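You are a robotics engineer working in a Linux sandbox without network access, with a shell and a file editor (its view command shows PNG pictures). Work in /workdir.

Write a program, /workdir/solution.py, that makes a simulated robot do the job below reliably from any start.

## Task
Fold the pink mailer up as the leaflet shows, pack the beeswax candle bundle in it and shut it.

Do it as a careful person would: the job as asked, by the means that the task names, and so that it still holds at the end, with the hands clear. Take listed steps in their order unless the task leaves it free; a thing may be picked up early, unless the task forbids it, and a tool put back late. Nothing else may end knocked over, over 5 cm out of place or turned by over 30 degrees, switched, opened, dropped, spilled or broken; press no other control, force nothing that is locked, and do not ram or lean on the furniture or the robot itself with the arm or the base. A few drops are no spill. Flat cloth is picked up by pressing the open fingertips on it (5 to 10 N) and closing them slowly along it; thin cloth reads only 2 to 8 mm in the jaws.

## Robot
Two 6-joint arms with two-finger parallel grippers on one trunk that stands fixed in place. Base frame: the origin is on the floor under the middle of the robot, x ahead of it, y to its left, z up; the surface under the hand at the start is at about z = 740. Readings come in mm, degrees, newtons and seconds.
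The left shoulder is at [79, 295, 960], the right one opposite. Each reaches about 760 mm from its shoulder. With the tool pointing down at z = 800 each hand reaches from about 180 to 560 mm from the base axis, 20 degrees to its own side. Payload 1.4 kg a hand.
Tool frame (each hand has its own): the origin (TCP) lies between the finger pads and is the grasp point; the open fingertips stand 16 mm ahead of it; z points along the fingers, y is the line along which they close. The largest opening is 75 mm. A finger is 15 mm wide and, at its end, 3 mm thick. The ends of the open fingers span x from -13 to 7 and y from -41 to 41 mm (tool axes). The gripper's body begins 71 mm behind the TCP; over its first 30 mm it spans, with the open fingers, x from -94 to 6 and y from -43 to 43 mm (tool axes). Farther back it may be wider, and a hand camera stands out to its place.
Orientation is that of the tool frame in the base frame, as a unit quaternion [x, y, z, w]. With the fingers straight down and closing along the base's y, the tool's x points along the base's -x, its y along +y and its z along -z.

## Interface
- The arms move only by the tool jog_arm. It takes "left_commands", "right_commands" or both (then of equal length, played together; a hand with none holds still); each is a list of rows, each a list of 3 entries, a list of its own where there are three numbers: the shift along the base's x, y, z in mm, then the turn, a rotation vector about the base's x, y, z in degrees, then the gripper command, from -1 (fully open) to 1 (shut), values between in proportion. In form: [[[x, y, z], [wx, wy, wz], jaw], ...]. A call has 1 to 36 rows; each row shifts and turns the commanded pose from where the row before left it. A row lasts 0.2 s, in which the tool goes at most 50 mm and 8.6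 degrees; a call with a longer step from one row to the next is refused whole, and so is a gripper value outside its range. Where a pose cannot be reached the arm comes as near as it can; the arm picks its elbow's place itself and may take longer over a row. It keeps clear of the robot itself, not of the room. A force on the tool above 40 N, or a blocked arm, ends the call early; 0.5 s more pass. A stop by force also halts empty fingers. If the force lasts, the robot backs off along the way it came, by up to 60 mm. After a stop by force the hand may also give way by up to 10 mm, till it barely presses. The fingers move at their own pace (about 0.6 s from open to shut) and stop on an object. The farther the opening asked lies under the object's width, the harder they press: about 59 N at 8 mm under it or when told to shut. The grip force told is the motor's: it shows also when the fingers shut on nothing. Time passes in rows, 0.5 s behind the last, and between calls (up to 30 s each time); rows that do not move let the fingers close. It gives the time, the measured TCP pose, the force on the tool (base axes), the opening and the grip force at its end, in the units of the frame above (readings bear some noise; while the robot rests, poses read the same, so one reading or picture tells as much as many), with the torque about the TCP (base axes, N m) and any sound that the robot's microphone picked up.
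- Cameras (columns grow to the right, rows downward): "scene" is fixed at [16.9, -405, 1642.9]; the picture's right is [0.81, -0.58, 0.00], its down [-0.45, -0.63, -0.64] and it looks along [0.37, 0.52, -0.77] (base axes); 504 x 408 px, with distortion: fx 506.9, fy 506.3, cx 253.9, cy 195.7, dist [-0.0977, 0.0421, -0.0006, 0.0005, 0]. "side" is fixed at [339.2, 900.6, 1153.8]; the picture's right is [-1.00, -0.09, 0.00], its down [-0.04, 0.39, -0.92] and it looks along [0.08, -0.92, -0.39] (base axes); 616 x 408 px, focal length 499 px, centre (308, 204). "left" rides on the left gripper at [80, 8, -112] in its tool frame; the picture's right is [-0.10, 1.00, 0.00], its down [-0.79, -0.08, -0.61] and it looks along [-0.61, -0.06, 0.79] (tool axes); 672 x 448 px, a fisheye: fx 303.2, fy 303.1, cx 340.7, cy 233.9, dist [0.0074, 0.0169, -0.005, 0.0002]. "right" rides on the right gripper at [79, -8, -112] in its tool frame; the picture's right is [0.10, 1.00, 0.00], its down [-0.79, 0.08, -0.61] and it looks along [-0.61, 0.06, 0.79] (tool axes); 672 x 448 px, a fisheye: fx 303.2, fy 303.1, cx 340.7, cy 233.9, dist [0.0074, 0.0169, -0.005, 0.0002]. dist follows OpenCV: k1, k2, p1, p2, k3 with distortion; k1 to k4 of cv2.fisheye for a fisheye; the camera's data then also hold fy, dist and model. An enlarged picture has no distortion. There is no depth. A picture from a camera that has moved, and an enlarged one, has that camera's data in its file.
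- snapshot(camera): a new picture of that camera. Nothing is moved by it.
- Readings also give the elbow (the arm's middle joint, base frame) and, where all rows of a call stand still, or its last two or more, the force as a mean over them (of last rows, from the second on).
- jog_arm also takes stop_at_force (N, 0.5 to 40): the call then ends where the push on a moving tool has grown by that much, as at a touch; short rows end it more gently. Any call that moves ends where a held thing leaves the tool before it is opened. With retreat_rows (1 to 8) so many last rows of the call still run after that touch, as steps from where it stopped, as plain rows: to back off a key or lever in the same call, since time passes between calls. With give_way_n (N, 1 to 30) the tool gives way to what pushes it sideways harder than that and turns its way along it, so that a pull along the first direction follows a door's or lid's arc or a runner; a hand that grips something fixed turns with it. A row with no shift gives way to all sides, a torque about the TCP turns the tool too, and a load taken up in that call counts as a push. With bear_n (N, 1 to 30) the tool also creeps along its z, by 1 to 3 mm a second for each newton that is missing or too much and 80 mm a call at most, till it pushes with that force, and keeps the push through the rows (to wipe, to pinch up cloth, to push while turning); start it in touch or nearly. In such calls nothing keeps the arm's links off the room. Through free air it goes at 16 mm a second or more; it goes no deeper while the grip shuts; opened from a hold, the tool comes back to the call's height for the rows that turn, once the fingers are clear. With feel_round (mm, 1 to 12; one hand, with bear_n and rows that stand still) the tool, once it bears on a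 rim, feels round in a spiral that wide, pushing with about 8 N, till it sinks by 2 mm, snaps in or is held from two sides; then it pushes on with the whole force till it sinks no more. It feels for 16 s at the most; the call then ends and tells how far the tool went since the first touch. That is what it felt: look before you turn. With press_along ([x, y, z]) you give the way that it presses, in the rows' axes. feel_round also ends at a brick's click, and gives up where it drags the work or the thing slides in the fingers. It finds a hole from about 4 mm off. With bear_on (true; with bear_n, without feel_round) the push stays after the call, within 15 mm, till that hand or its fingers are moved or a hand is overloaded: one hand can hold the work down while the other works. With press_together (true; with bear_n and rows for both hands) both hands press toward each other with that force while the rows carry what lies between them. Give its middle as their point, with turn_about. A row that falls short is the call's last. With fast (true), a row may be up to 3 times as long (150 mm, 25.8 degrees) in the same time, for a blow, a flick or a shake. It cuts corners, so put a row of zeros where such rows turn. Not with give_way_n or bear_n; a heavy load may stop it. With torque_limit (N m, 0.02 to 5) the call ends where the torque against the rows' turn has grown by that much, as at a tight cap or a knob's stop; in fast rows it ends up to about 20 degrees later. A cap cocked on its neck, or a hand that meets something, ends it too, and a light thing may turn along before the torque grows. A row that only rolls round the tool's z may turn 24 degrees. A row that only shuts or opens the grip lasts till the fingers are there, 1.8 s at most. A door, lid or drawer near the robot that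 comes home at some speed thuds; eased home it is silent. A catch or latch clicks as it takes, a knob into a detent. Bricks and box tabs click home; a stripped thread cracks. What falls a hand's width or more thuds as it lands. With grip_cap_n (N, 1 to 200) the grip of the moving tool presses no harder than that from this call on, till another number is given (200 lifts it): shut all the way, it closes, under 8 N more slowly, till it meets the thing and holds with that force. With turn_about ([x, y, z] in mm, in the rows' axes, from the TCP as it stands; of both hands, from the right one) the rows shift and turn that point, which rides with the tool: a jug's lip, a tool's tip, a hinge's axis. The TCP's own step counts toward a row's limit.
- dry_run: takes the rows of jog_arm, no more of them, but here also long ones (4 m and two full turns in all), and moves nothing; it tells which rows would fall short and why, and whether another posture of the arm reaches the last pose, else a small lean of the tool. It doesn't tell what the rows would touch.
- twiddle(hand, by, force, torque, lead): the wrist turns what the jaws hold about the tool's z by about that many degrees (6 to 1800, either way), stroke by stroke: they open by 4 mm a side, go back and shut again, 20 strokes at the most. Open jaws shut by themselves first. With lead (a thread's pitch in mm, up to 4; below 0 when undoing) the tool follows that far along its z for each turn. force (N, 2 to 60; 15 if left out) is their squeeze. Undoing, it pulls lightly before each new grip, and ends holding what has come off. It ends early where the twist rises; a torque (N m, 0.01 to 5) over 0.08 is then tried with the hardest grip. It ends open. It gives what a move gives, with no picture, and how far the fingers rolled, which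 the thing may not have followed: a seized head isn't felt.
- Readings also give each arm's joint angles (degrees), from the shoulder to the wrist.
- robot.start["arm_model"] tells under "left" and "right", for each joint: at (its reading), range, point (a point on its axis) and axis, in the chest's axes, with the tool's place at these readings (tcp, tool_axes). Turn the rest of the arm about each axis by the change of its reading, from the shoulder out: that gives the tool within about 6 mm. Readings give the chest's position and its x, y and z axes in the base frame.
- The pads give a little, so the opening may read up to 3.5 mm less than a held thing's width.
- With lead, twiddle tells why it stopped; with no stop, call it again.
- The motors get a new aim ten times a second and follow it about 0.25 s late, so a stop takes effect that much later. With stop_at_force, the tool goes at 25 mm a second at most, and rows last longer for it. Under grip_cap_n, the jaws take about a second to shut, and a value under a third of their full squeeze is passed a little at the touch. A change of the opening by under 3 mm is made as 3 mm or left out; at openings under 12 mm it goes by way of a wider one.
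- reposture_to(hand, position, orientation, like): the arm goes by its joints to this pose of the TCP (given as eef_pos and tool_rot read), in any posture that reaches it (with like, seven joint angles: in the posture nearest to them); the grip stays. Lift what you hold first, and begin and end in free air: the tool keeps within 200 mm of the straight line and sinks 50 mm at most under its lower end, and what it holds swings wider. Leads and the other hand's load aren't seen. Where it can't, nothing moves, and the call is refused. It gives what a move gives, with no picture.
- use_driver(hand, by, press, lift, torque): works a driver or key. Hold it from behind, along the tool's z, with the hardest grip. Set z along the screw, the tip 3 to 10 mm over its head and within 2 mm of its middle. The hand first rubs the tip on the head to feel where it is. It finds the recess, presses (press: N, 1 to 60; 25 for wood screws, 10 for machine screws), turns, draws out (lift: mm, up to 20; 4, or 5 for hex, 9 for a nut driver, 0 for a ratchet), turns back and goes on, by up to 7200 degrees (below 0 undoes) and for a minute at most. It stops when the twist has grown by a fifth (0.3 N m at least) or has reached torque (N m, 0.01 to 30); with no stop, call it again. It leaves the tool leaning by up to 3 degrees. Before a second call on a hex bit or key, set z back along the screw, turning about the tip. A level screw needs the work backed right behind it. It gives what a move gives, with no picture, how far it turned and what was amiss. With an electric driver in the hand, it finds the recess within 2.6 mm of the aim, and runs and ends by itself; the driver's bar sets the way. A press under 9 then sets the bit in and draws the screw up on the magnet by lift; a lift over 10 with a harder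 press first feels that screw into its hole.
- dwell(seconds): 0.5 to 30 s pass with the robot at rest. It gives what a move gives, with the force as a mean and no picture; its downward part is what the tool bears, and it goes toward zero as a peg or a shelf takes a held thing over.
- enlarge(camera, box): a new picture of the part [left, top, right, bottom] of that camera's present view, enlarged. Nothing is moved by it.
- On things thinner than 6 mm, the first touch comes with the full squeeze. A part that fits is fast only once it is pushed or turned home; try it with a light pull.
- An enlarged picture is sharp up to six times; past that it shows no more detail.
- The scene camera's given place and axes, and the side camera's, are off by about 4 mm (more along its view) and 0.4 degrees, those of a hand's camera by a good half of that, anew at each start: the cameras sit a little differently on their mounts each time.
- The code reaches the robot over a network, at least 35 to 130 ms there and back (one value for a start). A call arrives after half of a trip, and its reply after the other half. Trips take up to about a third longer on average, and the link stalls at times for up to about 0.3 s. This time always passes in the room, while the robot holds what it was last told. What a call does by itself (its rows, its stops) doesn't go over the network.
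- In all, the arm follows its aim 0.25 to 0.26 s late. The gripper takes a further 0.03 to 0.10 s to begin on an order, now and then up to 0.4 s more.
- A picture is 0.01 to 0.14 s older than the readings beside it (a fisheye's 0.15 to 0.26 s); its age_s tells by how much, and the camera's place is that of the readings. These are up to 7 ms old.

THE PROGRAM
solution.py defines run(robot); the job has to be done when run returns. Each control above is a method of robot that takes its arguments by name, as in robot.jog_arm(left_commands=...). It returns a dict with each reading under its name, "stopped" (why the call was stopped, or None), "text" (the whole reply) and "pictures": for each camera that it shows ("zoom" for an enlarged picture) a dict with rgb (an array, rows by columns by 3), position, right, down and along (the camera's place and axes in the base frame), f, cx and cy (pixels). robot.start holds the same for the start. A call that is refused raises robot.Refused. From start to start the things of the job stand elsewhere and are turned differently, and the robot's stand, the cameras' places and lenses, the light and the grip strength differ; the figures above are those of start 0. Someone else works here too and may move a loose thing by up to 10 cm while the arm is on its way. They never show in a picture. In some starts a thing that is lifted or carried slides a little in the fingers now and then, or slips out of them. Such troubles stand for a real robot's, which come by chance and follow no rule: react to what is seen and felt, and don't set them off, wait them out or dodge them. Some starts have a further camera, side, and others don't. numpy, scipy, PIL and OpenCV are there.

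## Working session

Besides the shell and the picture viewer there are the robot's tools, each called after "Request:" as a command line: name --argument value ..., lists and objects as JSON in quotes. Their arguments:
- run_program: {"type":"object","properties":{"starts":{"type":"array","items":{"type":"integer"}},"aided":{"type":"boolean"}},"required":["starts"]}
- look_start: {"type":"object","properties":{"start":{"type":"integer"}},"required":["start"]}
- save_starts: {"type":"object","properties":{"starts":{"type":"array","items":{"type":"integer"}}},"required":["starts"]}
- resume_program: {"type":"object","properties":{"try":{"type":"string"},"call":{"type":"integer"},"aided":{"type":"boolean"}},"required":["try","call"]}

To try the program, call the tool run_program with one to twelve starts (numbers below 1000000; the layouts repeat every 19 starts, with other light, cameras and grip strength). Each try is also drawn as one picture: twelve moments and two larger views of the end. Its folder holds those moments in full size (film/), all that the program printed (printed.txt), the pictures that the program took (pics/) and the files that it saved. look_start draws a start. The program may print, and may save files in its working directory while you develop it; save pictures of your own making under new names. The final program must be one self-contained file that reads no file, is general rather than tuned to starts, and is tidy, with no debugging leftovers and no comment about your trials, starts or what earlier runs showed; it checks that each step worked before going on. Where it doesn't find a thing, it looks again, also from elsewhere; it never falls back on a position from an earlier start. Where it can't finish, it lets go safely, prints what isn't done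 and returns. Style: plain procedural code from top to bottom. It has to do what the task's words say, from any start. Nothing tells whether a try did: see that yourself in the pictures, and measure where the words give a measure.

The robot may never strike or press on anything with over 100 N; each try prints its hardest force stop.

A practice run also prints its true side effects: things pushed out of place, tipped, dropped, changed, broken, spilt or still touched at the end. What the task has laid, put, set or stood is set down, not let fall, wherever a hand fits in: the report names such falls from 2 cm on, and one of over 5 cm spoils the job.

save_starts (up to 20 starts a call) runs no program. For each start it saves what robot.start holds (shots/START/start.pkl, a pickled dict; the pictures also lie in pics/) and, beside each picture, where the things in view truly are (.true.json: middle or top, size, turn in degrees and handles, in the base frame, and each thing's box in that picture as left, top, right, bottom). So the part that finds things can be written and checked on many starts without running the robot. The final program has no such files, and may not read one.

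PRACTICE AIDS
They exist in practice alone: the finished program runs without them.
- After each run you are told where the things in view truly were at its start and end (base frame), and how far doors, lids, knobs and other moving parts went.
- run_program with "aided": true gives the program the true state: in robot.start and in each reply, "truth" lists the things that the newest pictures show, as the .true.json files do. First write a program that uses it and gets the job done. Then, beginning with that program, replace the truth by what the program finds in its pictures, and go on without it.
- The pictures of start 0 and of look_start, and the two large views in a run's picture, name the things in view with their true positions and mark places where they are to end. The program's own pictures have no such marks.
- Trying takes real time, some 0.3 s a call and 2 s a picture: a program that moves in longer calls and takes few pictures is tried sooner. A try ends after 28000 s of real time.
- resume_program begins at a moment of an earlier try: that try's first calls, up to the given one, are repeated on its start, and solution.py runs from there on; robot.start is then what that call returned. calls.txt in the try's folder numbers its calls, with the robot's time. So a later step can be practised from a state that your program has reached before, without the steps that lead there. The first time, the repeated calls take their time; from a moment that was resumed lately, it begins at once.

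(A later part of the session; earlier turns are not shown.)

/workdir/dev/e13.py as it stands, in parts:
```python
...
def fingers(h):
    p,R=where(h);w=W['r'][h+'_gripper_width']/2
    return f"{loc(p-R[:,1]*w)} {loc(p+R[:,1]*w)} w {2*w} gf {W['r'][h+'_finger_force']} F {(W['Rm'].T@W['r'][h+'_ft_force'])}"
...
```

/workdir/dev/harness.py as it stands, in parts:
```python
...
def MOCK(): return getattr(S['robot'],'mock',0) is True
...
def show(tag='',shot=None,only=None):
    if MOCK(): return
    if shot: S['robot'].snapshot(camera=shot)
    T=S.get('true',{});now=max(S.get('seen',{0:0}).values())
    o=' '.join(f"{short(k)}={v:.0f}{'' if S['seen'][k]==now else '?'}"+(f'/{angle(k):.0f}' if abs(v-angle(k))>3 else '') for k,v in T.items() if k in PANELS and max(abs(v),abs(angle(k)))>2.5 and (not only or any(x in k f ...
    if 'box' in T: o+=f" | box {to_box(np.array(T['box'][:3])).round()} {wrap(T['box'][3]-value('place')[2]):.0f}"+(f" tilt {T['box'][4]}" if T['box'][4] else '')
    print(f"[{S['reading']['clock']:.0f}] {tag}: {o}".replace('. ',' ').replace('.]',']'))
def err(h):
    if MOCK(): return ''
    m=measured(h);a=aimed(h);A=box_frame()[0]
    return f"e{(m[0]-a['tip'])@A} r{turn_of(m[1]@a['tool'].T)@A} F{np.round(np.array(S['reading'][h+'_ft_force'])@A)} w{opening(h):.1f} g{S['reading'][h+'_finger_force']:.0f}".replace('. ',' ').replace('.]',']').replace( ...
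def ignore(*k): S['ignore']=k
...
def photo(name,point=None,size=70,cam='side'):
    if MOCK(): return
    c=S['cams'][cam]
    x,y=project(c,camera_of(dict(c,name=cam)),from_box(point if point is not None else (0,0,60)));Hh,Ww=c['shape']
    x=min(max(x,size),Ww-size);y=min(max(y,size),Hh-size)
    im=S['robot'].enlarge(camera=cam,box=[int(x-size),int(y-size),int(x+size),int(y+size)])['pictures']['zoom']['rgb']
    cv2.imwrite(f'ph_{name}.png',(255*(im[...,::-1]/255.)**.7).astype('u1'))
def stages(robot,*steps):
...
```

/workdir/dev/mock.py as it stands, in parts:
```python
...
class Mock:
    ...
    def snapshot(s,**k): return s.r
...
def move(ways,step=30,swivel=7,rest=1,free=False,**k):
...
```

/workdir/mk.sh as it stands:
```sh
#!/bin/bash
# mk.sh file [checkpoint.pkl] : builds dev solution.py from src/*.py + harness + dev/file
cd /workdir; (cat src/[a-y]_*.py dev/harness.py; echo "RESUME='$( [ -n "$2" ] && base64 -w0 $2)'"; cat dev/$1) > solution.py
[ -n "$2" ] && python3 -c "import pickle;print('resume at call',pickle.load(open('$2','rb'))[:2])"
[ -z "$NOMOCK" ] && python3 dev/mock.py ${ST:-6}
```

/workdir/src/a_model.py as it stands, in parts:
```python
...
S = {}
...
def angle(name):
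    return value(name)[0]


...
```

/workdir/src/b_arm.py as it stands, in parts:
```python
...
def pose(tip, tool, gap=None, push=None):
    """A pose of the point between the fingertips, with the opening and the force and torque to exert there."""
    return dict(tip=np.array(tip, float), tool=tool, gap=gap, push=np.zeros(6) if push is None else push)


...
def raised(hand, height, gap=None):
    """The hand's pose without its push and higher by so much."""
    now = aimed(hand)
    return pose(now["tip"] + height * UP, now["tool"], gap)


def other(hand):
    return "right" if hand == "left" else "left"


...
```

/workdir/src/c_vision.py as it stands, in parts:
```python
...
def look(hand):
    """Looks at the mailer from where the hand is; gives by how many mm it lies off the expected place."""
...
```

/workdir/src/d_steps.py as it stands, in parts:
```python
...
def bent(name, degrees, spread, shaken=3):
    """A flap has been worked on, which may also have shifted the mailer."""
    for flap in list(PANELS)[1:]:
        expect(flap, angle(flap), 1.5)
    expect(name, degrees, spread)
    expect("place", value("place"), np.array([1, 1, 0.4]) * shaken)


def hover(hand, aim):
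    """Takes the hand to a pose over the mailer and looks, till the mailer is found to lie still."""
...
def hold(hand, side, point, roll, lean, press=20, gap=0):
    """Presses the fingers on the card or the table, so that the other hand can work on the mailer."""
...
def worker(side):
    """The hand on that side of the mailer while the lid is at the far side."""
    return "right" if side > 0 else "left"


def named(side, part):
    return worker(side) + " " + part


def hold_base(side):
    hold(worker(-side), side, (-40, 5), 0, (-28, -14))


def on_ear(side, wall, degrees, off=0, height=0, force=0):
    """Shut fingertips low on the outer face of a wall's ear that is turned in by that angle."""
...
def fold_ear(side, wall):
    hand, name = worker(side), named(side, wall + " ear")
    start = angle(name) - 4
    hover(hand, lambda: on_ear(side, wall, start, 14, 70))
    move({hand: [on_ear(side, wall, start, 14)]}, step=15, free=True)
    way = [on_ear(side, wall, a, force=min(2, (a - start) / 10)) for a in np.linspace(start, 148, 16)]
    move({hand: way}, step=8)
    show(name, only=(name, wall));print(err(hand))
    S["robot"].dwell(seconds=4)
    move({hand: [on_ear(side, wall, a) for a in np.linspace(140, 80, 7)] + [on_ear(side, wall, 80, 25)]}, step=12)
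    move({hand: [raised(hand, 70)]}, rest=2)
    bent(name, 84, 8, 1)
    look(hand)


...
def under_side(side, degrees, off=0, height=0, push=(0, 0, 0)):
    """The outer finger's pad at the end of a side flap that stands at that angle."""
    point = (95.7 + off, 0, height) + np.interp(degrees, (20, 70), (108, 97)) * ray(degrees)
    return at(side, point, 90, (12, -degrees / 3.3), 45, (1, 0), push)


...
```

```bash
cd /workdir; cat src/c_vision.py; tail -30 runs/065_start6/printed.txt; ls runs/065_start6/pics | tail -8
```

```text
# ---------------------------------------------------------------- seeing

def take_picture(camera):
    """A camera's new picture with its redness, and its tint: above 0 on pink card, below 0 on the green table."""
    picture = dict(S["robot"].snapshot(camera=camera)["pictures"][camera], name=camera)
    colours = cv2.GaussianBlur(picture["rgb"].astype("f4"), (0, 0), 0.7)
    red, green = colours[..., 0], colours[..., 1]
    picture.update(red=red.copy(), tint=(red - green) / (red + green + 20))
    if camera in ARM:
        picture["q"] = read_joints(S["reading"], camera)
    return picture


def screws(axes, points):
    """The motion of space (shift over turn) for a degree about each of these axes through its point."""
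    return np.radians(np.c_[np.cross(points, axes), axes]).T


def camera_of(picture):
    """The camera's true place and axes, and how each part of the belief moves it."""
    name, slot = picture["name"], BELIEF["slot"]
    place = np.array(picture["position"])
    axes = Rotation.from_matrix(np.array([picture["right"], picture["down"], picture["along"]]).T).as_matrix()
    moves = np.zeros((6, len(BELIEF["mean"])))
    if name in ARM:
        tcp, tool = forward(ARM[name]["chain"], picture["q"])[:2]
        true_tcp, true_tool, jacobian, points = forward(ARM[name]["chain"],
                                                        picture["q"] + np.radians(value(name + " joints")))
        turn = true_tool @ tool.T
        place, axes = true_tcp + value(name + " shift") + turn @ (place - tcp), turn @ axes
        moves[:, slot[name + " joints"]] = screws(jacobian[3:].T, points)
        moves[:, slot[name + " shift"]] = np.eye(6, 3)
    moves[:, slot[name]] = np.c_[np.r_[axes, np.zeros((3, 3))], screws(axes.T, place)]
    return place + axes @ value(name)[:3], axes @ turned(value(name)[3:]), moves


def project(picture, camera, points):
    seen = (points - camera[0]) @ camera[1]
    x, y, z = seen[..., 0], seen[..., 1], seen[..., 2]
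    k = picture.get("dist", np.zeros(5))
    if picture.get("model") == "fisheye":
        radius = np.hypot(x, y) + 1e-9
        off = np.minimum(np.arctan2(radius, z), 1.6)
        gain = off * np.polyval([*k[::-1], 1], off ** 2) / radius
        x, y = x * gain, y * gain
    else:
        x, y = x / np.maximum(z, 1), y / np.maximum(z, 1)
        square = np.minimum(x * x + y * y, 1)
        gain = np.polyval([k[4], k[1], k[0], 1], square)
        x, y = (x * gain + 2 * k[2] * x * y + k[3] * (square + 2 * x * x),
                y * gain + 2 * k[3] * x * y + k[2] * (square + 2 * y * y))
    return np.stack([x * picture["f"] + picture["cx"], y * picture.get("fy", picture["f"]) + picture["cy"]], -1)


def sample(image, pixels):
    return cv2.remap(image, pixels[..., 0].astype("f4"), pixels[..., 1].astype("f4"), cv2.INTER_LINEAR)


def unit(vectors):
    return vectors / (np.linalg.norm(vectors, axis=-1, keepdims=True) + 1e-9)


def depth_to_card(places, eye, rays):
    """How far these rays go before they meet the mailer."""
    depth = np.full(len(rays), np.inf)
    for name, (turn, shift) in places.items():
        start, ways = (eye - shift) @ turn, rays @ turn
        for face in (0, CARD):
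            far = (face - start[2]) / (ways[:, 2] + 1e-9)
            u, v = np.clip((start[:2] + far[:, None] * ways[:, :2] + 275) * 2 + 0.5, 0, 1099).astype(int).T
            depth = np.where((PANELS[name]["filled"][v, u] > 0) & (far > 0), np.minimum(depth, far), depth)
    return depth


def visible_rim(eye):
    """The rim points that an eye sees as edges: place, way outward, panel, and whether card lies behind."""
    places, parts = panel_places(), []
    for index, (name, (turn, shift)) in enumerate(places.items()):
        points, ways = PANELS[name]["rim"]
        outward = np.cross(ways, UP) @ turn.T
        points, ways = points @ turn.T + shift, ways @ turn.T
        across = unit(np.cross(ways, points - eye))
        across *= np.sign((across * outward).sum(1))[:, None]
        points = points + np.sign(across @ turn[:, 2])[:, None] * turn[:, 2] * CARD / 2
        parts.append(np.c_[points, across, np.full(len(points), index)])
    parts = np.vstack(parts)
    points, across, panel = parts[:, :3], parts[:, 3:6], parts[:, 6].astype(int)
    beyond = np.minimum(*[depth_to_card(places, eye, unit(points + step * across - eye)) for step in (1.2, 4.5)])
    edge = beyond > np.linalg.norm(points - eye, axis=1) + 12
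    return points[edge], across[edge], panel[edge], np.isfinite(beyond[edge])


def find_edges(picture, camera, rim, reach):
    """For each rim point its pixel and normal, the offset of the nearest fitting edge, and that edge's strength."""
    points, across, panel, backed = rim
    pixels = project(picture, camera, points)
    along = project(picture, camera, points + np.cross(across, unit(points - camera[0]))) - pixels
    normal = unit(along[:, ::-1] * [1, -1])
    normal *= np.sign(((project(picture, camera, points + across) - pixels) * normal).sum(1))[:, None]
    steps = np.arange(-np.ceil(reach.max()) - 4, np.ceil(reach.max()) + 4.1, 0.5)
    lines = pixels[:, None] + steps[:, None] * normal[:, None]
    tint, red = sample(picture["tint"], lines), np.log(sample(picture["red"], lines) + 20)
    fall = red[:, 7:-9] - red[:, 9:-7]
    fall = np.where(backed[:, None], abs(fall), fall)
    fits = (tint[:, :-16] > 0.06) & np.where(backed[:, None], tint[:, 16:] > 0.06, tint[:, 16:] < -0.04)
    steps = steps[8:-8]
    peak = (fall >= np.roll(fall, 1, 1)) & (fall >= np.roll(fall, -1, 1)) & fits & (abs(steps) < reach[:, None])
    best = np.clip((fall * peak / (1 + (steps / reach[:, None]) ** 2)).argmax(1), 1, len(steps) - 2)
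    before, top, after = (fall[np.arange(len(best)), best + k] for k in (-1, 0, 1))
    offset = steps[best] + 0.25 * np.clip((before - after) / np.minimum(before - 2 * top + after, -1e-6), -1, 1)
    return pixels, normal, offset, top * peak[np.arange(len(best)), best]


def edge_slopes(picture, camera, rim, normal):
    """By how many pixels each rim point moves along its normal with each part of the belief; pixels a mm."""
    points, panel, slot = rim[0], rim[2], BELIEF["slot"]
    pixels = project(picture, camera, points)
    pull = np.array([((project(picture, camera, points + way) - pixels) * normal).sum(1) for way in np.eye(3)]).T
    wrench = np.c_[pull, np.cross(points, pull)]
    slopes = -wrench @ camera[2]
    slopes[:, slot["place"]] = wrench @ np.c_[np.eye(6, 2), screws(UP[None], from_box((0, 0, 0)))]
    for name, (turn, shift) in list(panel_places().items())[1:]:
        carried = np.array([name in hinges_of(child) for child in PANELS])[panel]
        hinge = screws((turn @ PANELS[name]["axis"])[None], turn @ PANELS[name]["crease"] + shift)
        slopes[:, slot[name]] = carried[:, None] * (wrench @ hinge)
    return slopes, np.linalg.norm(pull, axis=1)


def fit_edges(picture, prior, reaches):
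    """Moves the belief so that the mailer's rim lies on the picture's edges; gives the new covariance."""
    cov, weights = BELIEF["cov"], np.linalg.inv(BELIEF["cov"])
    for widest in reaches:
        camera = camera_of(picture)
        rim = visible_rim(camera[0])
        pixels, normal = find_edges(picture, camera, rim, np.ones(len(rim[0])))[:2]
        slopes, scale = edge_slopes(picture, camera, rim, normal)
        reach = np.minimum(3 + 3 * np.sqrt(((slopes @ BELIEF["cov"]) * slopes).sum(1)), widest)
        offset, strength = find_edges(picture, camera, rim, reach)[2:]
        used = (strength > 0.025) & (~rim[3] | (widest < 7))
        slopes, offset = slopes[used], offset[used]
        noise = (0.7 + 0.6 * scale[used]) * (1 + rim[3][used])
        step = np.zeros(len(prior))
        for _ in range(6):
            trust = 1 / (1 + ((offset - slopes @ step) / (0.3 + widest / 6)) ** 2) / noise ** 2
            cov = np.linalg.inv(weights + (slopes.T * trust) @ slopes)
            step = cov @ (slopes.T @ (trust * offset) + weights @ (prior - BELIEF["mean"]))
        BELIEF["mean"] += step
    return (cov + cov.T) / 2


def evidence(picture):
    """For each rim point in view 1 where the picture bears it out, -1 where it speaks against it; its panel."""
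    camera = camera_of(picture)
    rim = visible_rim(camera[0])
    pixels, normal, offset, strength = find_edges(picture, camera, rim, np.full(len(rim[0]), 3.0))
    inside, outside = sample(picture["tint"], pixels[:, None] + normal[:, None] * [[-4], [4]]).T
    against = (inside < -0.04) | (outside > 0.06)
    return np.where(strength > 0.025, 1 - abs(offset) / 5, -1.0 * against) * np.where(rim[3], 0.4, 1), rim[2]


def scan_fold(picture, name):
    """Tries a fold at many angles and keeps the one that the picture and the expectation favour."""
    expected, spread = angle(name), doubt(name)[0]
    tries = expected + np.arange(-3 * spread, 3 * spread, 2.0)
    tries, scores = tries[(tries > -6) & (tries < 178)], []
    for degrees in tries:
        value(name)[:] = degrees
        scores.append(evidence(picture)[0].sum() - ((degrees - expected) / spread) ** 2)
    value(name)[:] = tries[np.argmax(scores)]


def search_place(picture, span, turns):
    """Tries the mailer at many places round the expected one and keeps the best."""
    camera, (x, y, yaw) = camera_of(picture), value("place")
    grid = np.arange(-span, span + 1, 9.0)
    shifts = np.array(np.meshgrid(grid, grid, [0.0])).reshape(3, -1, 1).transpose(1, 2, 0)
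    kind = cv2.blur((picture["tint"] > 0.06).astype("f4") - (picture["tint"] < -0.04), (3, 3))
    best = (-np.inf, x, y, yaw)
    for turn in turns:
        value("place")[:] = x, y, yaw + turn
        points, across, _, backed = visible_rim(camera[0])
        points, across = points[~backed][::4], across[~backed][::4]
        inside, outside = (sample(kind, project(picture, camera, points + step * across + shifts)) for step in (-7, 7))
        score = np.minimum(inside, -outside).sum(1) + 0.3 * np.minimum(inside, 0).sum(1)
        best = max(best, (score.max(), *(shifts[score.argmax(), 0, :2] + (x, y)), wrap(yaw + turn)))
    value("place")[:] = best[1:]


def see(picture):
    """Brings the belief in line with a picture; leaves it as it was and gives False where the two do not agree."""
    prior = BELIEF["mean"].copy()
    if doubt("place")[0] > 25:
        turns = np.arange(-180, 180, 5)
        search_place(picture, min(2.5 * doubt("place")[0], 300), turns[abs(turns) < 3 * doubt("place")[2]])
        if doubt("place")[0] > 200:
            prior = BELIEF["mean"].copy()
    fit_edges(picture, prior, (40, 25, 14, 8))
    for name in list(PANELS)[1:]:
        if doubt(name)[0] > 4:
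            scan_fold(picture, name)
    cov = fit_edges(picture, prior, (8, 5, 3, 3))
    votes = evidence(picture)[0]
    S["votes"] = votes[votes > 0].sum(), -votes[votes < -0.5].sum()
    if S["votes"][0] < 25 + 2 * S["votes"][1]:
        BELIEF["mean"][:] = prior
        return False
    BELIEF["cov"] = cov
    return True


def fingertip_near(picture, pixel):
    """The middle of the dark fingertip's end near this pixel."""
    window = np.mgrid[-16:16:0.25, -14:14:0.25][::-1].transpose(1, 2, 0) + pixel
    light = sample(picture["rgb"].max(2).astype("f4"), window)
    dark = light < (np.percentile(light, 4) + np.percentile(light[:24], 10)) / 2
    blobs = cv2.connectedComponents(dark.astype("u1"))[1]
    return window[blobs == np.bincount(blobs[-1], dark[-1]).argmax()][:480].mean(0)


def see_fingertips(picture):
    """The open fingertips in a hand's picture tell how its camera sits on the hand."""
    hand, cov = picture["name"], BELIEF["cov"]
    tip, tool = fingertips(hand, picture["q"])
    ends = tip + np.array([(4.3, k * (opening(hand) / 2 + 2.5), -1) for k in (-1, 1)]) @ tool.T
    expected = project(picture, camera_of(picture), ends)
    slopes = np.zeros((4, len(cov)))
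    for k in np.arange(len(cov))[BELIEF["slot"][hand]]:
        BELIEF["mean"][k] += 1
        slopes[:, k] = (project(picture, camera_of(picture), ends) - expected).ravel()
        BELIEF["mean"][k] -= 1
    miss = np.array([fingertip_near(picture, pixel) - pixel for pixel in expected]).ravel()
    weights = np.linalg.inv(slopes @ cov @ slopes.T + 1.2 * np.eye(4))
    if miss @ weights @ miss < 16:
        gain = cov @ slopes.T @ weights
        BELIEF["mean"] += gain @ miss
        BELIEF["cov"] = cov - gain @ slopes @ cov


def look(hand):
    """Looks at the mailer from where the hand is; gives by how many mm it lies off the expected place."""
    before = value("place").copy()
    for name in ARM:
        expect(name + " joints", value(name + " joints"), 0.1)
    picture = take_picture(hand)
    if not see(picture):
        for name in list(PANELS)[1:]:
            expect(name, angle(name), 12)
    elif True:
        return np.linalg.norm((value("place") - before) * [1, 1, 2])
    if not see(picture):
        expect("place", before, [45, 45, 20])
        if not (see(take_picture("scene")) | see(picture)):
            raise Trouble("the mailer is not seen where it should be")
    return np.linalg.norm((value("place") - before) * [1, 1, 2])


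[240] overfolded: fr=148/50 lfe=-28/1 rfe=-28/-0 rw=14 tu=18? | box [2 1 1] 0
e[ 1.9 2.2 -0.3] r[ 1 -0.2 0.3] F[-1 2 12] w2.9 g59
[255] end: fr=88 lfe=-13 rfe=-13 rw=14? tu=18? | box [ 2 -2  2] -0
== front2 call 137
w17.2,g16 w-4.2,g7,a66
[279] pinched: fr=87 lfe=-13? rfe=-13? rw=14 tu=32 | box [ 7 -2  2] -0
hold e[ 1.7 -6.3 -3.6] r[-1.7 -0.5 -0.4] F[-2 -5 25] w0.0 g46
e[0.9 1.8 1.8] r[-0.4 0.3 -0.1] F[-0 3 -2] w2.9 g8
[304] lid: fr=87 lfe=-13? ba=41/-0 rfe=-13 li=4/0 rw=14 tu=45/33 | box [ 6 -3  1] -0
hold e[ 0.3 -3.8 -0.4] r[-0.5 0.3 -0.7] F[-2 -7 15] w0.0 g46
[323] back: fr=87 lfe=-13 ba=124/41 rfe=-13 li=7/3 rw=14 tu=-24/45 | box [ 7 -7  3] 1 tilt 1
15 e[ 3 -5.5 0.8] r[-1.2 -0.6 0.3] F[-4 7 0] w2.9 g9 e[-0.3 -3.8 -0.7] r[-0.4 0.5 -0.7] F[-4 -7 15] w0.0 g46
[328] back: fr=87 lfe=-13 ba=125/41 rfe=-13 li=4 rw=14 tu=-24/45 | box [  4 -11   1] 1
15 e[ 1.4 -6.8 1.1] r[-1.4 -0.3 0.5] F[-2 5 -0] w2.9 g8
[330] back: fr=87 lfe=-13 ba=137/41 rfe=-13 li=11/3 rw=14 tu=-42/45 | box [  4 -11   1] 1
15 e[ 2.3 -6.3 3.6] r[-1.9 -0.6 0.3] F[-4 7 2] w3.1 g9
[344] end: fr=87 lfe=-13 ba=81 rfe=-13 rw=14 tu=4 | box [ 7 -1  1] 0
== lid call 174
SEE FAILED 33 left (np.float64(48.821892735343425), np.float64(14.0))
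SEE FAILED 34 left (np.float64(48.821892735343425), np.float64(14.0))
SEE FAILED 36 left (np.float64(50.21149269069545), np.float64(17.0))
e[ 2.2 -0.6 3.1] r[-0.5 -0  0.3] F[-3 2 -0] w2.4 g60
[358] carried: fr=89 lfe=-13 ba=78 rfe=-13 rw=14 tu=4? | box [ 84 -62   3] -91 tilt 1
e[ 2.9 -1.7 2.3] r[-0.8 -0  0.8] F[ 3 -3 2] w2.4 g60
[366] end: fr=88? lfe=-13 ba=78? rfe=-13 rw=14 tu=4 | box [5 3 1] 1
== to_b call 185
hold e[-5.1 -4 -3.2] r[-0.8 1.5 0.4] F[-3 -3 25] w0.0 g44
  !! 381.0 ['stopped in row 6 (left hand): the force on the tool passed its limit at 40 N (the readings are from after the stop); the commanded pose is now the measured one']
TROUBLE a move was stopped: stopped in row 6 (left hand): the force on the tool passed its limit at 40 N (the readings are from after the stop); the commanded pose is now the measured one
[381] end: fr=88 lfe=-13 ba=60/68 rfe=-13? li=-2/3 rw=-5/9 tu=4? | box [ 3 -2  1] -3
218_scene.json
218_scene.png
225_left.json
225_left.png
229_left.json
229_left.png
234_right.json
234_right.png
```

```bash
cd /workdir; python3 - <<'E'
import re
p='src/d_steps.py';s=open(p).read()
s=s.replace('''    hover(hand, lambda: on_ear(side, wall, start, 14, 70))
''','''    hover(hand, lambda: drawn_back(on_ear(side, wall, start, 14), 80))
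''')
s=s.replace('''    hold(worker(-side), side, (-40, 5), 0, (-28, -14))''','''    hold(worker(-side), side, (-40, 5), 0, (-28, -14), 16)''')
open(p,'w').write(s)
p='src/b_arm.py';s=open(p).read()
s=s.replace('''def other(hand):''','''def drawn_back(goal, length):
    """That pose without its push and drawn back along the fingers."""
    return pose(goal["tip"] - length * goal["tool"][:, 2], goal["tool"], goal["gap"])


def other(hand):''')
open(p,'w').write(s)
E
./mk.sh s1.py runs/065_start6/ck_to_b.pkl; cat dev/mock.py | head -100
```

```text
resume at call (185, 'to_b')
mock ok 444
ears1: r joint 6 J4[213 64 135]
roll1: r right front ear 0 tip[ 92 -12 19]@[98 -7 37]; hands 36 [376 47 742][360 -85 759]
import sys,pickle,json,io,contextlib,numpy as np,cv2
sys.path.insert(0,'/workdir')
from scipy.spatial.transform import Rotation as Rot
import solution as so
def grid(*ax): return np.array(np.meshgrid(*ax)).reshape(3,-1).T
def finger_pts():
    P=[]
    for h in list(np.arange(0,30,2.5))+list(np.arange(30,81,4.)):
        x0=-np.interp(h,[0,36,50,58,63,80],[7,37,58,78,94,94]);t=np.interp(h,[0,60,62,80],[2.5,18,22,22])
        for x in np.linspace(x0,6,int((6-x0)/4)+2): P+= [(x,0,-h),(x,t,-h)]
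    return np.array(P)
FP=finger_pts()
BODY=np.vstack([grid(np.linspace(-94,6,21),np.linspace(-43,43,18),[-82,-100]),
  np.array([(-44+29*np.cos(a),29*np.sin(a),-h) for a in np.linspace(0,6.28,24) for h in range(100,216,6)]),
  grid(np.arange(-15,80,4.),[-5,5],[-140,-150]),grid(np.linspace(70,104,8),np.linspace(-22,22,9),np.linspace(-118,-155,8))])
def ball(r,n=60):
    k=np.arange(n)+.5;z=1-2*k/n;a=k*2.39996;return r*np.c_[np.sqrt(1-z*z)*np.cos(a),np.sqrt(1-z*z)*np.sin(a),z]
def cloud(h,q,gap):
    a=so.ARM[h];tcp,R,Jm,P=so.forward(a['chain'],q+np.radians(so.value(h+' joints')));tip=tcp+so.value(h+' shift')+R@so.TIP
    f=FP+[0,gap/2,0];F=np.vstack([f,f*[1,-1,1]])@R.T+tip
    w=tip+R@[-44,0,-187];d=P[4]-w;d/=np.linalg.norm(d)
    rest=[BODY@R.T+tip]+[w+d*k+ball(35,150) for k in(50,70)]+[P[3]+ball(38)]+[P[3]+(P[2]-P[3])*k+ball(40) for k in(.2,.4,.6,.8,1)]
    return F,np.vstack(rest)
from scipy.spatial import cKDTree
MASK={}
for n,p in so.PANELS.items():
    m=np.ones((700,700),'u1');cv2.fillPoly(m,[((p['outline']+350)*16).astype('i4')],0,shift=4);MASK[n]=cv2.distanceTransform(m,cv2.DIST_L2,5)
def panel_dist(X,ignore=()):
    L=so.to_box(X);out={}
    for n,(R,t) in so.panel_places().items():
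        if any(i==n or n.endswith(' '+i) for i in ignore): continue
        l=(X-t)@R;ij=np.clip(np.round(l[:,:2]+350).astype(int),0,699);d=np.hypot(MASK[n][ij[:,1],ij[:,0]],np.maximum(abs(l[:,2]-1.3)-1.3,0));k=d.argmin();out[n]=(d[k],L[k])
    return out
REC={}
def record():
    st=so.S.get('stage');r=REC.setdefault(st,{});C={h:cloud(h,so.ARM[h]['q'],so.ARM[h]['gap']) for h in so.ARM};A={h:np.vstack(C[h]) for h in C}
    def put(k,d,info=''):
        if d<r.get(k,(99,))[0]: r[k]=(d,info)
    put('hands',cKDTree(A['left'][::3]).query(A['right'][::3],distance_upper_bound=60)[0].min(),f"{so.aimed('left')['tip'].round()}{so.aimed('right')['tip'].round()}")
    for h in C:
        X=np.vstack(cloud(h,so.ARM[h]['q']+so.lead_of(so.ARM[h]),so.ARM[h]['gap']));X=X[X[:,0]<230];X=X[abs(X[:,1])<460]
        tp=so.to_box(so.aimed(h)['tip']).round()
        if len(X): put(h[0]+' beam',np.hypot(np.maximum(X[:,0]-150,0),np.maximum(abs(X[:,2]-875)-45,0)).min(),tp)
        put(h[0]+' table',np.vstack([C[h][1],C[h][0][np.tile(FP[:,2]<-25,2)]])[:,2].min()-740,tp)
        lo,hi=so.ARM[h]['chain']['range'].T;m=np.degrees(np.minimum(so.ARM[h]['q']-lo,hi-so.ARM[h]['q']));put(h[0]+' joint',m.min(),f'J{m.argmin()+1}{tp}')
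        if 1:
            X=np.vstack([C[h][1],C[h][0][np.tile(FP[:,2]<-12,2)]])
            for n,(d,p) in panel_dist(X,so.S.get('ignore',())).items():
                if p[2]>14: put(h[0]+' '+n,d,f'tip{tp}@{p.round()}')
class Mock:
    mock=True
    class Refused(Exception): pass
    def __init__(s,st):
        s.start=pickle.load(open(f'/workdir/shots/{st%19}/start.pkl','rb'));s.start['truth']=json.load(open(f'/workdir/shots/{st%19}/pics/000_scene.true.json'))['things']
        s.P={h:so.read_pose(s.start,h) for h in('left','right')};s.r=dict(s.start,text='',truth=[],stopped=None)
    def jog_arm(s,**k):
        r=dict(s.r);n=0
        for h in s.P:
            n=max(n,len(k.get(h+'_commands',[])));a=so.ARM[h];r[h+'_gripper_width']=max(a['gap'],2)
            if h+'_commands' in k and so.inverse(a['chain'],*a['command']) is None: print('command out of reach',file=sys.stderr)
            r[h+'_joint angles']=np.insert(np.degrees(a['q']),2,0);p,R=so.forward(a['chain'],a['q'])[:2];r[h+'_eef_pos']=p;r[h+'_tool_rot']=Rot.from_matrix(R).as_quat()
        r['clock']+=.6+.2*n;s.r=r;return r
    def snapshot(s,**k): return s.r
    def enlarge(s,**k): return s.r
    def dwell(s,**k): return s.r
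_move=so.move
def move(ways,step=30,swivel=7,rest=1,free=False,**k):
    steps={h:so.in_steps(h,g,min(step,20),min(swivel,6)) for h,g in ways.items()};keep={h:(so.ARM[h]['q'],so.ARM[h]['gap'],so.ARM[h]['push']) for h in ways}
    for i in range(max(map(len,steps.values()))):
        for h,g in steps.items():
            g=g[min(i,len(g)-1)];q=so.joints_for(h,g,-99)
            if q is None or so.joints_for(h,g) is None: print('UNREACH',so.S.get('stage'),h,so.to_box(g['tip']),None if q is None else np.degrees(q).round(),file=sys.stderr);raise SystemExit
            so.ARM[h].update(q=q,gap=g['gap'],push=g['push'])
        record()
    for h in ways: so.ARM[h].update(q=keep[h][0],gap=keep[h][1],push=keep[h][2])
    _move(ways,step,swivel,rest,False,**k)
so.move=move
def see(p):
    if so.doubt('place')[0]>200: b=so.S['true']['box'];so.value('place')[:]=b[0],b[1],b[3]
    so.BELIEF['cov']=np.eye(len(so.BELIEF['cov']))*.3;so.S['votes']=(99,0);return True
so.see=see;so.take_picture=lambda c:dict(name=c);so.see_fingertips=lambda p:None
if __name__=='__main__':
    m=Mock(int(sys.argv[1]));b=io.StringIO()
    try:
        with contextlib.redirect_stdout(b): so.run(m)
        print('mock ok',round(m.r['clock']))
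    except SystemExit: pass
    except Exception as e:
        import traceback;print(b.getvalue()[-300:]);print(''.join(traceback.format_tb(e.__traceback__)[-3:]),repr(e))
    lim=lambda k:45 if k=='hands' else 28 if 'beam' in k else 7
    for st,r in REC.items():
        o='; '.join(f'{k} {d:.0f} {i}' for k,(d,i) in r.items() if d<lim(k))
        if o: print(st+':',o.replace('. ',' ').replace('  ',' ').replace('.]',']'))
```

Request:
resume_program --try "065_start6" --call 185 --aided true

```text
start 6: the program ran to its end; ended at 436 s after 35 calls; force stops 1, the hardest at 45 N; side effects: mailer is still touched; picture: runs/066_start6/film.png
truly, at the start (base frame, mm): pink mailer middle [323.0, 268.0, 741.0], turned -90.0 degrees; beeswax candle bundle middle [485.0, -208.0, 757.0], turned -54.0 degrees; pink mailer inside top [327.0, 268.0, 743.0], turned -90.0 degrees; pink mailer front wall middle [244.0, 267.0, 741.0], turned to 0.0 degrees (shut 90.0, open 0.0); pink mailer left front ear middle [244.0, 383.0, 741.0], turned to -0.0 degrees (shut 90.0, open 0.0); pink mailer left outer wall middle [322.0, 389.0, 741.0], turned to -0.0 degrees (shut 90.0, open 0.0); pink mailer back wall middle [403.0, 268.0, 741.0], turned to -0.0 degrees (shut 90.0, open 0.0); pink mailer right front ear middle [246.0, 151.0, 741.0], turned to -0.0 degrees (shut 90.0, open 0.0); pink mailer left wall top middle [322.0, 418.0, 741.0], turned to 0.0 degrees (shut 90.0, open 0.0); pink mailer right outer wall middle [324.0, 146.0, 741.0], turned to -0.0 degrees (shut 90.0, open 0.0); pink mailer left back ear middle [400.0, 384.0, 741.0], turned to 0.0 degrees (shut 90.0, open 0.0); pink mailer left inner wall middle [322.0, 446.0, 741.0],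 turned to 0.0 degrees (shut 90.0, open 0.0); pink mailer right wall top middle [324.0, 117.0, 741.0], turned to 0.0 degrees (shut 90.0, open 0.0); pink mailer right back ear middle [402.0, 152.0, 741.0], turned to 0.0 degrees (shut 90.0, open 0.0); pink mailer right inner wall middle [324.0, 89.0, 741.0], turned to 0.0 degrees (shut 90.0, open 0.0); pink mailer lid middle [481.0, 269.0, 741.0], turned to -0.0 degrees (shut 90.0, open 0.0)
truly, at the end (base frame, mm): pink mailer middle [376.0, 1.0, 741.0], turned -89.0 degrees; beeswax candle bundle middle [398.0, -467.0, 757.0], turned 63.0 degrees; pink mailer inside top [380.0, 1.0, 743.0], turned -89.0 degrees; pink mailer left outer wall middle [375.0, 122.0, 742.0], turned to 0.1 degrees (shut 90.0, open 0.0); pink mailer back wall middle [438.0, 2.0, 766.0], turned to 71.6 degrees (shut 90.0, open 0.0); pink mailer front wall middle [320.0, 0.0, 767.0], turned to 84.0 degrees (shut 90.0, open 0.0); pink mailer right inner wall middle [379.0, -178.0, 742.0], turned to -0.4 degrees (shut 90.0, open 0.0); pink mailer left back ear middle [437.0, 118.0, 764.0], turned to -0.8 degrees (shut 90.0, open 0.0); pink mailer left front ear middle [313.0, 115.0, 765.0], turned to -12.8 degrees (shut 90.0, open 0.0); pink mailer left wall top middle [374.0, 151.0, 742.0], turned to 0.2 degrees (shut 90.0, open 0.0); pink mailer right wall top middle [378.0, -149.0, 742.0], turned to -0.5 degrees (shut 90.0, open 0.0); pink mailer lid middle [462.0, 2.0, 840.0], turned to 0.8 degrees (shut 90.0, open 0.0); pink mailer left lid wing middle [461.0, 105.0, 841.0], turned to 1.2 degrees (shut 90.0, open 0.0); pink mailer left inner wall middle [374.0, 180.0, 742.0], turned to 0.2 degrees (shut 90.0, open 0.0); pink mailer right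 outer wall middle [378.0, -120.0, 742.0], turned to 0.5 degrees (shut 90.0, open 0.0); pink mailer right front ear middle [344.0, -91.0, 768.0], turned to 91.2 degrees (shut 90.0, open 0.0)
truly, parts that move: pink mailer front wall turns from 90 (shut) to 0 (open) degrees: 0 at the start, 0 to 148.1 on the way, 84 at the end; pink mailer left front ear turns from 90 (shut) to 0 (open) degrees: -0 at the start, -27.8 to 1.2 on the way, -12.8 at the end; pink mailer left outer wall turns from 90 (shut) to 0 (open) degrees: -0 at the start, -1.9 to 0.1 on the way, 0.1 at the end; pink mailer back wall turns from 90 (shut) to 0 (open) degrees: -0 at the start, -0 to 138.4 on the way, 71.6 at the end; pink mailer right front ear turns from 90 (shut) to 0 (open) degrees: -0 at the start, -27.8 to 157.2 on the way, 91.2 at the end; pink mailer left wall top turns from 90 (shut) to 0 (open) degrees: 0 at the start, 0 to 0.2 on the way, 0.2 at the end; pink mailer right outer wall turns from 90 (shut) to 0 (open) degrees: -0 at the start, -0 to 0.9 on the way, 0.5 at the end; pink mailer left back ear turns from 90 (shut) to 0 (open) degrees: 0 at the start, -5.7 to 1.2 on the way, -0.8 at the end
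hold e[-3.5 -2.2 -0.5] r[-0.5 1  0.6] F[-4 -5 24] w0.0 g44
[385] right back ear: ba=72/78 rbe=16/-1 | box [4 2 1] 1
e[-2.8 10.5 8.3] r[ 2.2 1 -0.3] F[ 2 -5 2] w0.0 g46
[394] ear: fr=88 lfe=-13 ba=72 rfe=-13 rbe=21 rw=14 tu=4? | box [2 3 1] 0
[403] right front ear: fr=84/87 lfe=-13 rfe=156/-13 | box [2 3 1] 0
e[-3 -4.6 2.4] r[-1  0.9 0.4] F[ 1 -1 2] w0.0 g46
[412] end: fr=84 lfe=-13 ba=72 rfe=91 rbe=21 rw=14 tu=4? | box [3 4 1] 0
== ears1 call 206
[421] edge: fr=84 lfe=-13 ba=72 rfe=91 rbe=21 rw=14? tu=4? | box [3 4 1] 0
e[-3.9 0.6 -0.2] r[0.1 0.8 0.1] F[ 6 -5 4] w45.4 g3
[423] lift:  | box [3 4 1] 0
e[-18.8  5.7  8.3] r[1.1 3.9 0.5] F[-0 5 -1] w44.9 g0
[425] lift:  | box [3 4 1] 0
e[-18  4.8  9.3] r[1.2 3.9 0.9] F[-0 4 0] w44.9 g0
[427] lift:  | box [3 4 1] 0
e[-14.2  3.8  9.1] r[1 3.1 0.9] F[-1 5 -1] w44.9 g0
[432] end: fr=84 lfe=-13 ba=72 rfe=91 rbe=21 rw=14 tu=4? | box [2 2 1] 0
== lift1 call 217
  !! 436.2 ['stopped in row 6 (right hand): the force on the tool passed its limit at 45 N (the readings are from after the stop); the commanded pose is now the measured one']
TROUBLE a move was stopped: stopped in row 6 (right hand): the force on the tool passed its limit at 45 N (the readings are from after the stop); the commanded pose is now the measured one
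[436] end: fr=84 lfe=-13 ba=72 rfe=91 rbe=21? rw=14? tu=4? | box [3 2 1] 0
```

View /workdir/runs/066_start6/film.png

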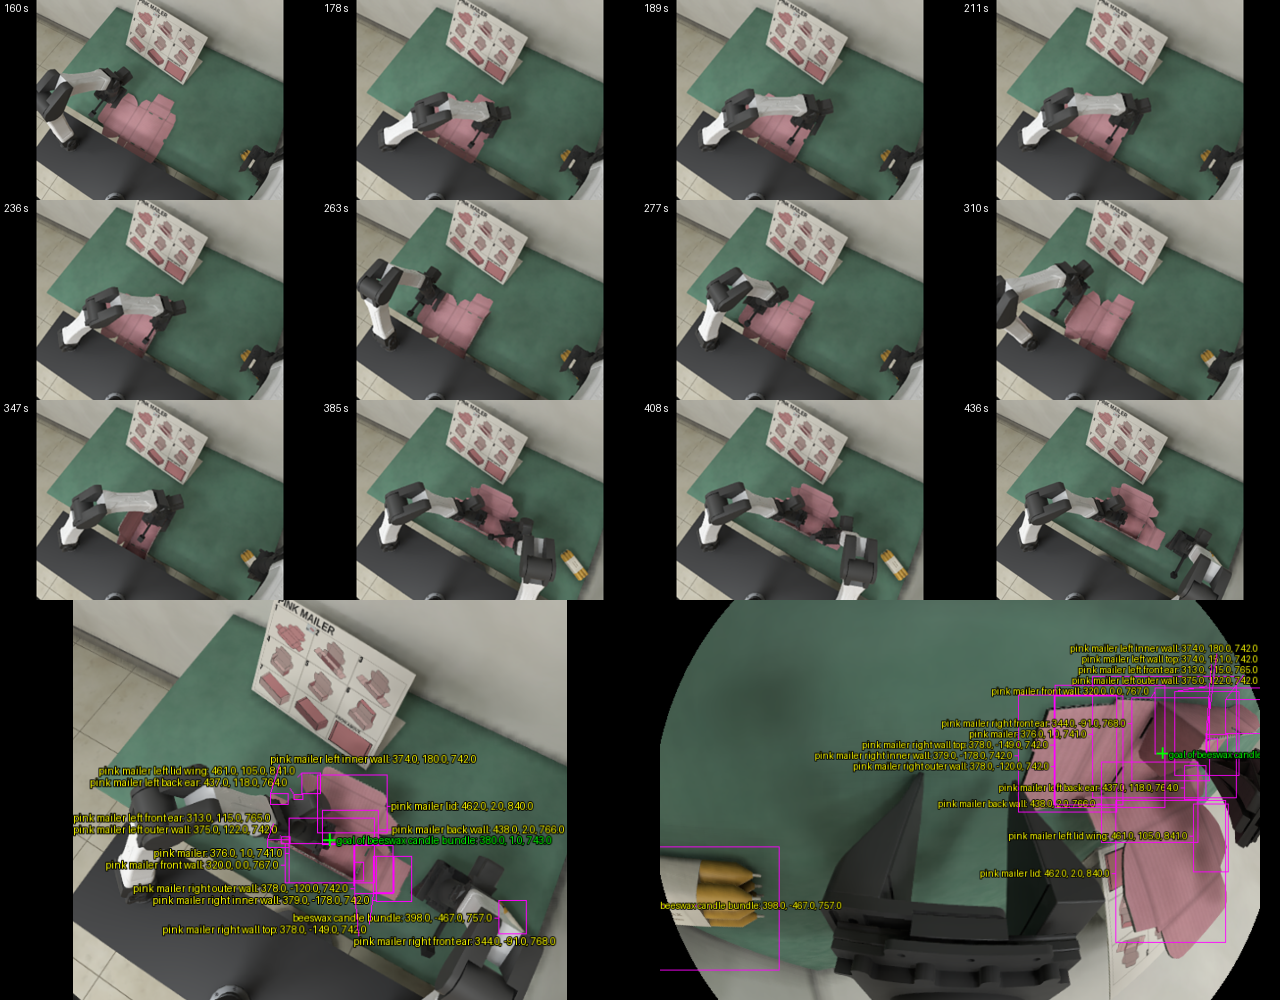

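```bash
cd /workdir; cat > /tmp/x.py <<'E'
def snap(h,n):
    if MOCK(): return
    cv2.imwrite(f'ph_{n}.png',(255*(S['robot'].snapshot(camera=h)['pictures'][h]['rgb'][...,::-1]/255.)**.7).astype('u1'))
def ears1():
    ignore('right back ear','right front ear');hold_base(1)
    side,wall=1,'back';hand, name = worker(side), named(side, wall + " ear")
    start = angle(name) - 4
    hover(hand, lambda: drawn_back(on_ear(side, wall, start, 14), 80))
    move({hand: [on_ear(side, wall, start, 14)]}, step=15, free=True);show('at',only=('back','wing'));print(err(hand));photo('e0',(110,54,30),60,'scene');snap('right','e0r')
    way = [on_ear(side, wall, a, force=min(2, (a - start) / 10)) for a in np.linspace(start, 148, 16)]
    for k in range(0,12,3):
        move({hand: way[k:k+3]}, step=8);show(k,only=('back','wing'));print(err(hand));photo(f'e{k+1}',(110,54,30),60,'scene');snap('right',f'e{k+1}r')
    move({hand: [raised(hand, 70)]}, rest=2);bent(name,40,20,1);look(hand)
def lift1():
    ignore('right outer','right top','right inner');side=1
    hand, name = worker(side), named(side, "outer")
    hover(hand, lambda: under_side(side, 0, 10, 70))
    move({hand: [under_side(side, 0, 10, 25)]})
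    move({hand: [under_side(side, 0, 10, 6)]}, step=7, free=True)
    move({hand: [under_side(side, 0, 10, 0, (0, 0, -4))]}, step=3);print(err(hand));snap('right','l0')
    move({hand: [under_side(side, 0, push=(-7, 0, -3))]}, step=3)
    show('edge',only=('outer', 'top', 'inner'));print(err(hand));snap('right','l1')
    for a in (1,3,5,8):
        move({hand: [under_side(side, a, push=(-7, 0, 0))]}, step=8)
        show(a, only=('outer', 'top', 'inner'));print(err(hand));snap('right',f'l2{a}')
def run(robot): stages(robot,first,cal_left,bundle,handle,carrying,cal_other,tuck,front,front2,lid,to_b,ears1,lift1)
E
cat dev/s1.py /tmp/x.py > dev/s2.py; ./mk.sh s2.py runs/065_start6/ck_to_b.pkl
```

```text
resume at call (185, 'to_b')
mock ok 400
ears1: r joint 6 J4[213 64 135]
```

Request:
resume_program --try "065_start6" --call 185 --aided true

```text
start 6: the program ran to its end; ended at 404 s after 40 calls; force stops 0; side effects: mailer is still touched; mailer right inner is still touched; picture: runs/067_start6/film.png
truly, at the start (base frame, mm): pink mailer middle [323.0, 268.0, 741.0], turned -90.0 degrees; beeswax candle bundle middle [485.0, -208.0, 757.0], turned -54.0 degrees; pink mailer inside top [327.0, 268.0, 743.0], turned -90.0 degrees; pink mailer front wall middle [244.0, 267.0, 741.0], turned to 0.0 degrees (shut 90.0, open 0.0); pink mailer left front ear middle [244.0, 383.0, 741.0], turned to -0.0 degrees (shut 90.0, open 0.0); pink mailer left outer wall middle [322.0, 389.0, 741.0], turned to -0.0 degrees (shut 90.0, open 0.0); pink mailer back wall middle [403.0, 268.0, 741.0], turned to -0.0 degrees (shut 90.0, open 0.0); pink mailer right front ear middle [246.0, 151.0, 741.0], turned to -0.0 degrees (shut 90.0, open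 0.0); pink mailer left wall top middle [322.0, 418.0, 741.0], turned to 0.0 degrees (shut 90.0, open 0.0); pink mailer right outer wall middle [324.0, 146.0, 741.0], turned to -0.0 degrees (shut 90.0, open 0.0); pink mailer left back ear middle [400.0, 384.0, 741.0], turned to 0.0 degrees (shut 90.0, open 0.0); pink mailer left inner wall middle [322.0, 446.0, 741.0], turned to 0.0 degrees (shut 90.0, open 0.0); pink mailer right wall top middle [324.0, 117.0, 741.0], turned to 0.0 degrees (shut 90.0, open 0.0); pink mailer right back ear middle [402.0, 152.0, 741.0], turned to 0.0 degrees (shut 90.0, open 0.0); pink mailer right inner wall middle [324.0, 89.0, 741.0], turned to 0.0 degrees (shut 90.0, open 0.0); pink mailer lid middle [481.0, 269.0, 741.0], turned to -0.0 degrees (shut 90.0, open 0.0)
truly, at the end (base frame, mm): pink mailer middle [376.0, 1.0, 741.0], turned -89.0 degrees; beeswax candle bundle middle [398.0, -467.0, 757.0], turned 63.0 degrees; pink mailer inside top [380.0, 2.0, 743.0], turned -89.0 degrees; pink mailer right inner wall middle [379.0, -176.0, 751.0], turned to 4.1 degrees (shut 90.0, open 0.0); pink mailer right wall top middle [379.0, -149.0, 745.0], turned to 4.6 degrees (shut 90.0, open 0.0); pink mailer right outer wall middle [378.0, -120.0, 743.0], turned to 3.9 degrees (shut 90.0, open 0.0); pink mailer left outer wall middle [373.0, 123.0, 742.0], turned to 0.1 degrees (shut 90.0, open 0.0); pink mailer front wall middle [321.0, 0.0, 767.0], turned to 87.7 degrees (shut 90.0, open 0.0); pink mailer back wall middle [442.0, 3.0, 764.0], turned to 61.2 degrees (shut 90.0, open 0.0); pink mailer left back ear middle [440.0, 119.0, 763.0], turned to -0.8 degrees (shut 90.0, open 0.0); pink mailer right front ear middle [318.0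, -115.0, 765.0], turned to -12.8 degrees (shut 90.0, open 0.0); pink mailer right back ear middle [428.0, -105.0, 771.0], turned to 51.1 degrees (shut 90.0, open 0.0); pink mailer left front ear middle [313.0, 115.0, 765.0], turned to -12.9 degrees (shut 90.0, open 0.0); pink mailer left wall top middle [373.0, 152.0, 742.0], turned to 0.2 degrees (shut 90.0, open 0.0); pink mailer left inner wall middle [372.0, 180.0, 742.0], turned to 0.2 degrees (shut 90.0, open 0.0); pink mailer lid middle [480.0, 4.0, 832.0], turned to -0.4 degrees (shut 90.0, open 0.0)
truly, parts that move: pink mailer front wall turns from 90 (shut) to 0 (open) degrees: 0 at the start, 0 to 87.8 on the way, 87.7 at the end; pink mailer left front ear turns from 90 (shut) to 0 (open) degrees: -0 at the start, -12.9 to -0 on the way, -12.9 at the end; pink mailer left outer wall turns from 90 (shut) to 0 (open) degrees: -0 at the start, -0 to 0.1 on the way, 0.1 at the end; pink mailer back wall turns from 90 (shut) to 0 (open) degrees: -0 at the start, -0 to 80.3 on the way, 61.2 at the end; pink mailer right front ear turns from 90 (shut) to 0 (open) degrees: -0 at the start, -12.9 to -0 on the way, -12.8 at the end; pink mailer left wall top turns from 90 (shut) to 0 (open) degrees: 0 at the start, 0 to 0.2 on the way, 0.2 at the end; pink mailer right outer wall turns from 90 (shut) to 0 (open) degrees: -0 at the start, -0 to 3.9 on the way, 3.9 at the end; pink mailer left back ear turns from 90 (shut) to 0 (open) degrees: 0 at the start, -0.8 to 0 on the way, -0.8 at the end
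hold e[-4.4 -2.1 -0.8] r[-0.4 1.1 0.5] F[-5 -5 24] w0.0 g44
[381] at: ba=78 rw=14 | box [4 3 1] 0
e[-0.4 1.2 -0.7] r[ 0.1 -0.1 0 ] F[ 0 -1 1] w0.0 g46
[383] 0: ba=80 rbe=24/-0 rw=14 | box [4 3 1] 0
e[ 1 -5  0.9] r[-1.4 -0  0.3] F[ 1 5 -3] w0.0 g46
[384] 3: ba=80 rbe=57/-0 rw=14 | box [4 3 1] 0
e[-2.5 -6.7 0.9] r[-1.5 0.6 0.8] F[ 1 4 -3] w0.0 g46
[386] 6: ba=71/78 rbe=83/-0 rw=14 | box [4 3 1] 0
e[-5.5 -6.7 1.8] r[-1.1 0.8 1.6] F[ 1 2 -3] w0.0 g46
[388] 9: ba=67/78 rbe=101/-0 rw=14 | box [4 3 1] 0
e[-3 -2.2 -0.4] r[-0.4 0.6 1 ] F[ 3 -3 2] w0.0 g46
[390] end: fr=88 lfe=-13 ba=61 rfe=-13 rbe=51 rw=14 tu=4? | box [4 4 1] 0
== ears1 call 209
e[ 1.5 -0.4 -2 ] r[-0 -0.4 0.2] F[2 1 9] w44.9 g0
[400] edge:  | box [4 3 1] -0
e[-3.4 0.5 -0.5] r[0.3 0.5 0.5] F[ 7 -6 4] w45.4 g2
[401] 1:  | box [4 3 1] -0
e[-3.5 0.6 -1.7] r[0.3 0.6 0.3] F[ 5 6 -2] w45.4 g3
[402] 3:  | box [4 3 1] -0
e[-3.3 0.3 -3.5] r[-0.1 0.6 0.4] F[ 5 5 -2] w45.4 g3
[403] 5: ro=3 | box [4 3 1] -0
e[-3.3 0.5 -2.3] r[0.1 0.8 0.2] F[ 5 5 -2] w45.4 g3
[404] 8: ro=4/0 rt=5/-0 ri=4/-0 | box [4 3 1] -0
e[-3.5 0.7 -0.3] r[0.1 1 0.1] F[ 5 5 -2] w45.4 g3
[404] end: fr=88 lfe=-13 ba=61 rfe=-13 ro=4/0 rt=5/-0 rbe=51 ri=4/-0 rw=14? tu=4? | box [4 3 1] -0
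== lift1 call 225
```

```bash
cd /workdir/runs/067_start6; python3 ../../mont.py /workdir/m.png 5 0.5 ph_e0r.png ph_e1r.png ph_e4r.png ph_e7r.png ph_e10r.png ph_e0.png ph_e1.png ph_e4.png ph_e7.png ph_e10.png ph_l0.png ph_l1.png ph_l23.png ph_l25.png ph_l28.png; cat ../../mont.py
```

```text
import sys, cv2, numpy as np
# usage: mont.py out cols scale files...
out,cols,sc=sys.argv[1],int(sys.argv[2]),float(sys.argv[3])
ims=[cv2.imread(f) for f in sys.argv[4:]]
ims=[cv2.resize(x,None,fx=sc,fy=sc,interpolation=cv2.INTER_AREA if sc<1 else cv2.INTER_CUBIC) for x in ims]
H=max(x.shape[0] for x in ims);W=max(x.shape[1] for x in ims)
rows=(len(ims)+cols-1)//cols
g=np.zeros((H*rows,W*cols,3),np.uint8)
for i,(x,f) in enumerate(zip(ims,sys.argv[4:])):
    cv2.putText(x,f.split('/')[-1][:-4],(4,14),0,0.45,(0,255,255),1)
    g[i//cols*H:i//cols*H+x.shape[0],i%cols*W:i%cols*W+x.shape[1]]=x
cv2.imwrite(out,g)
```

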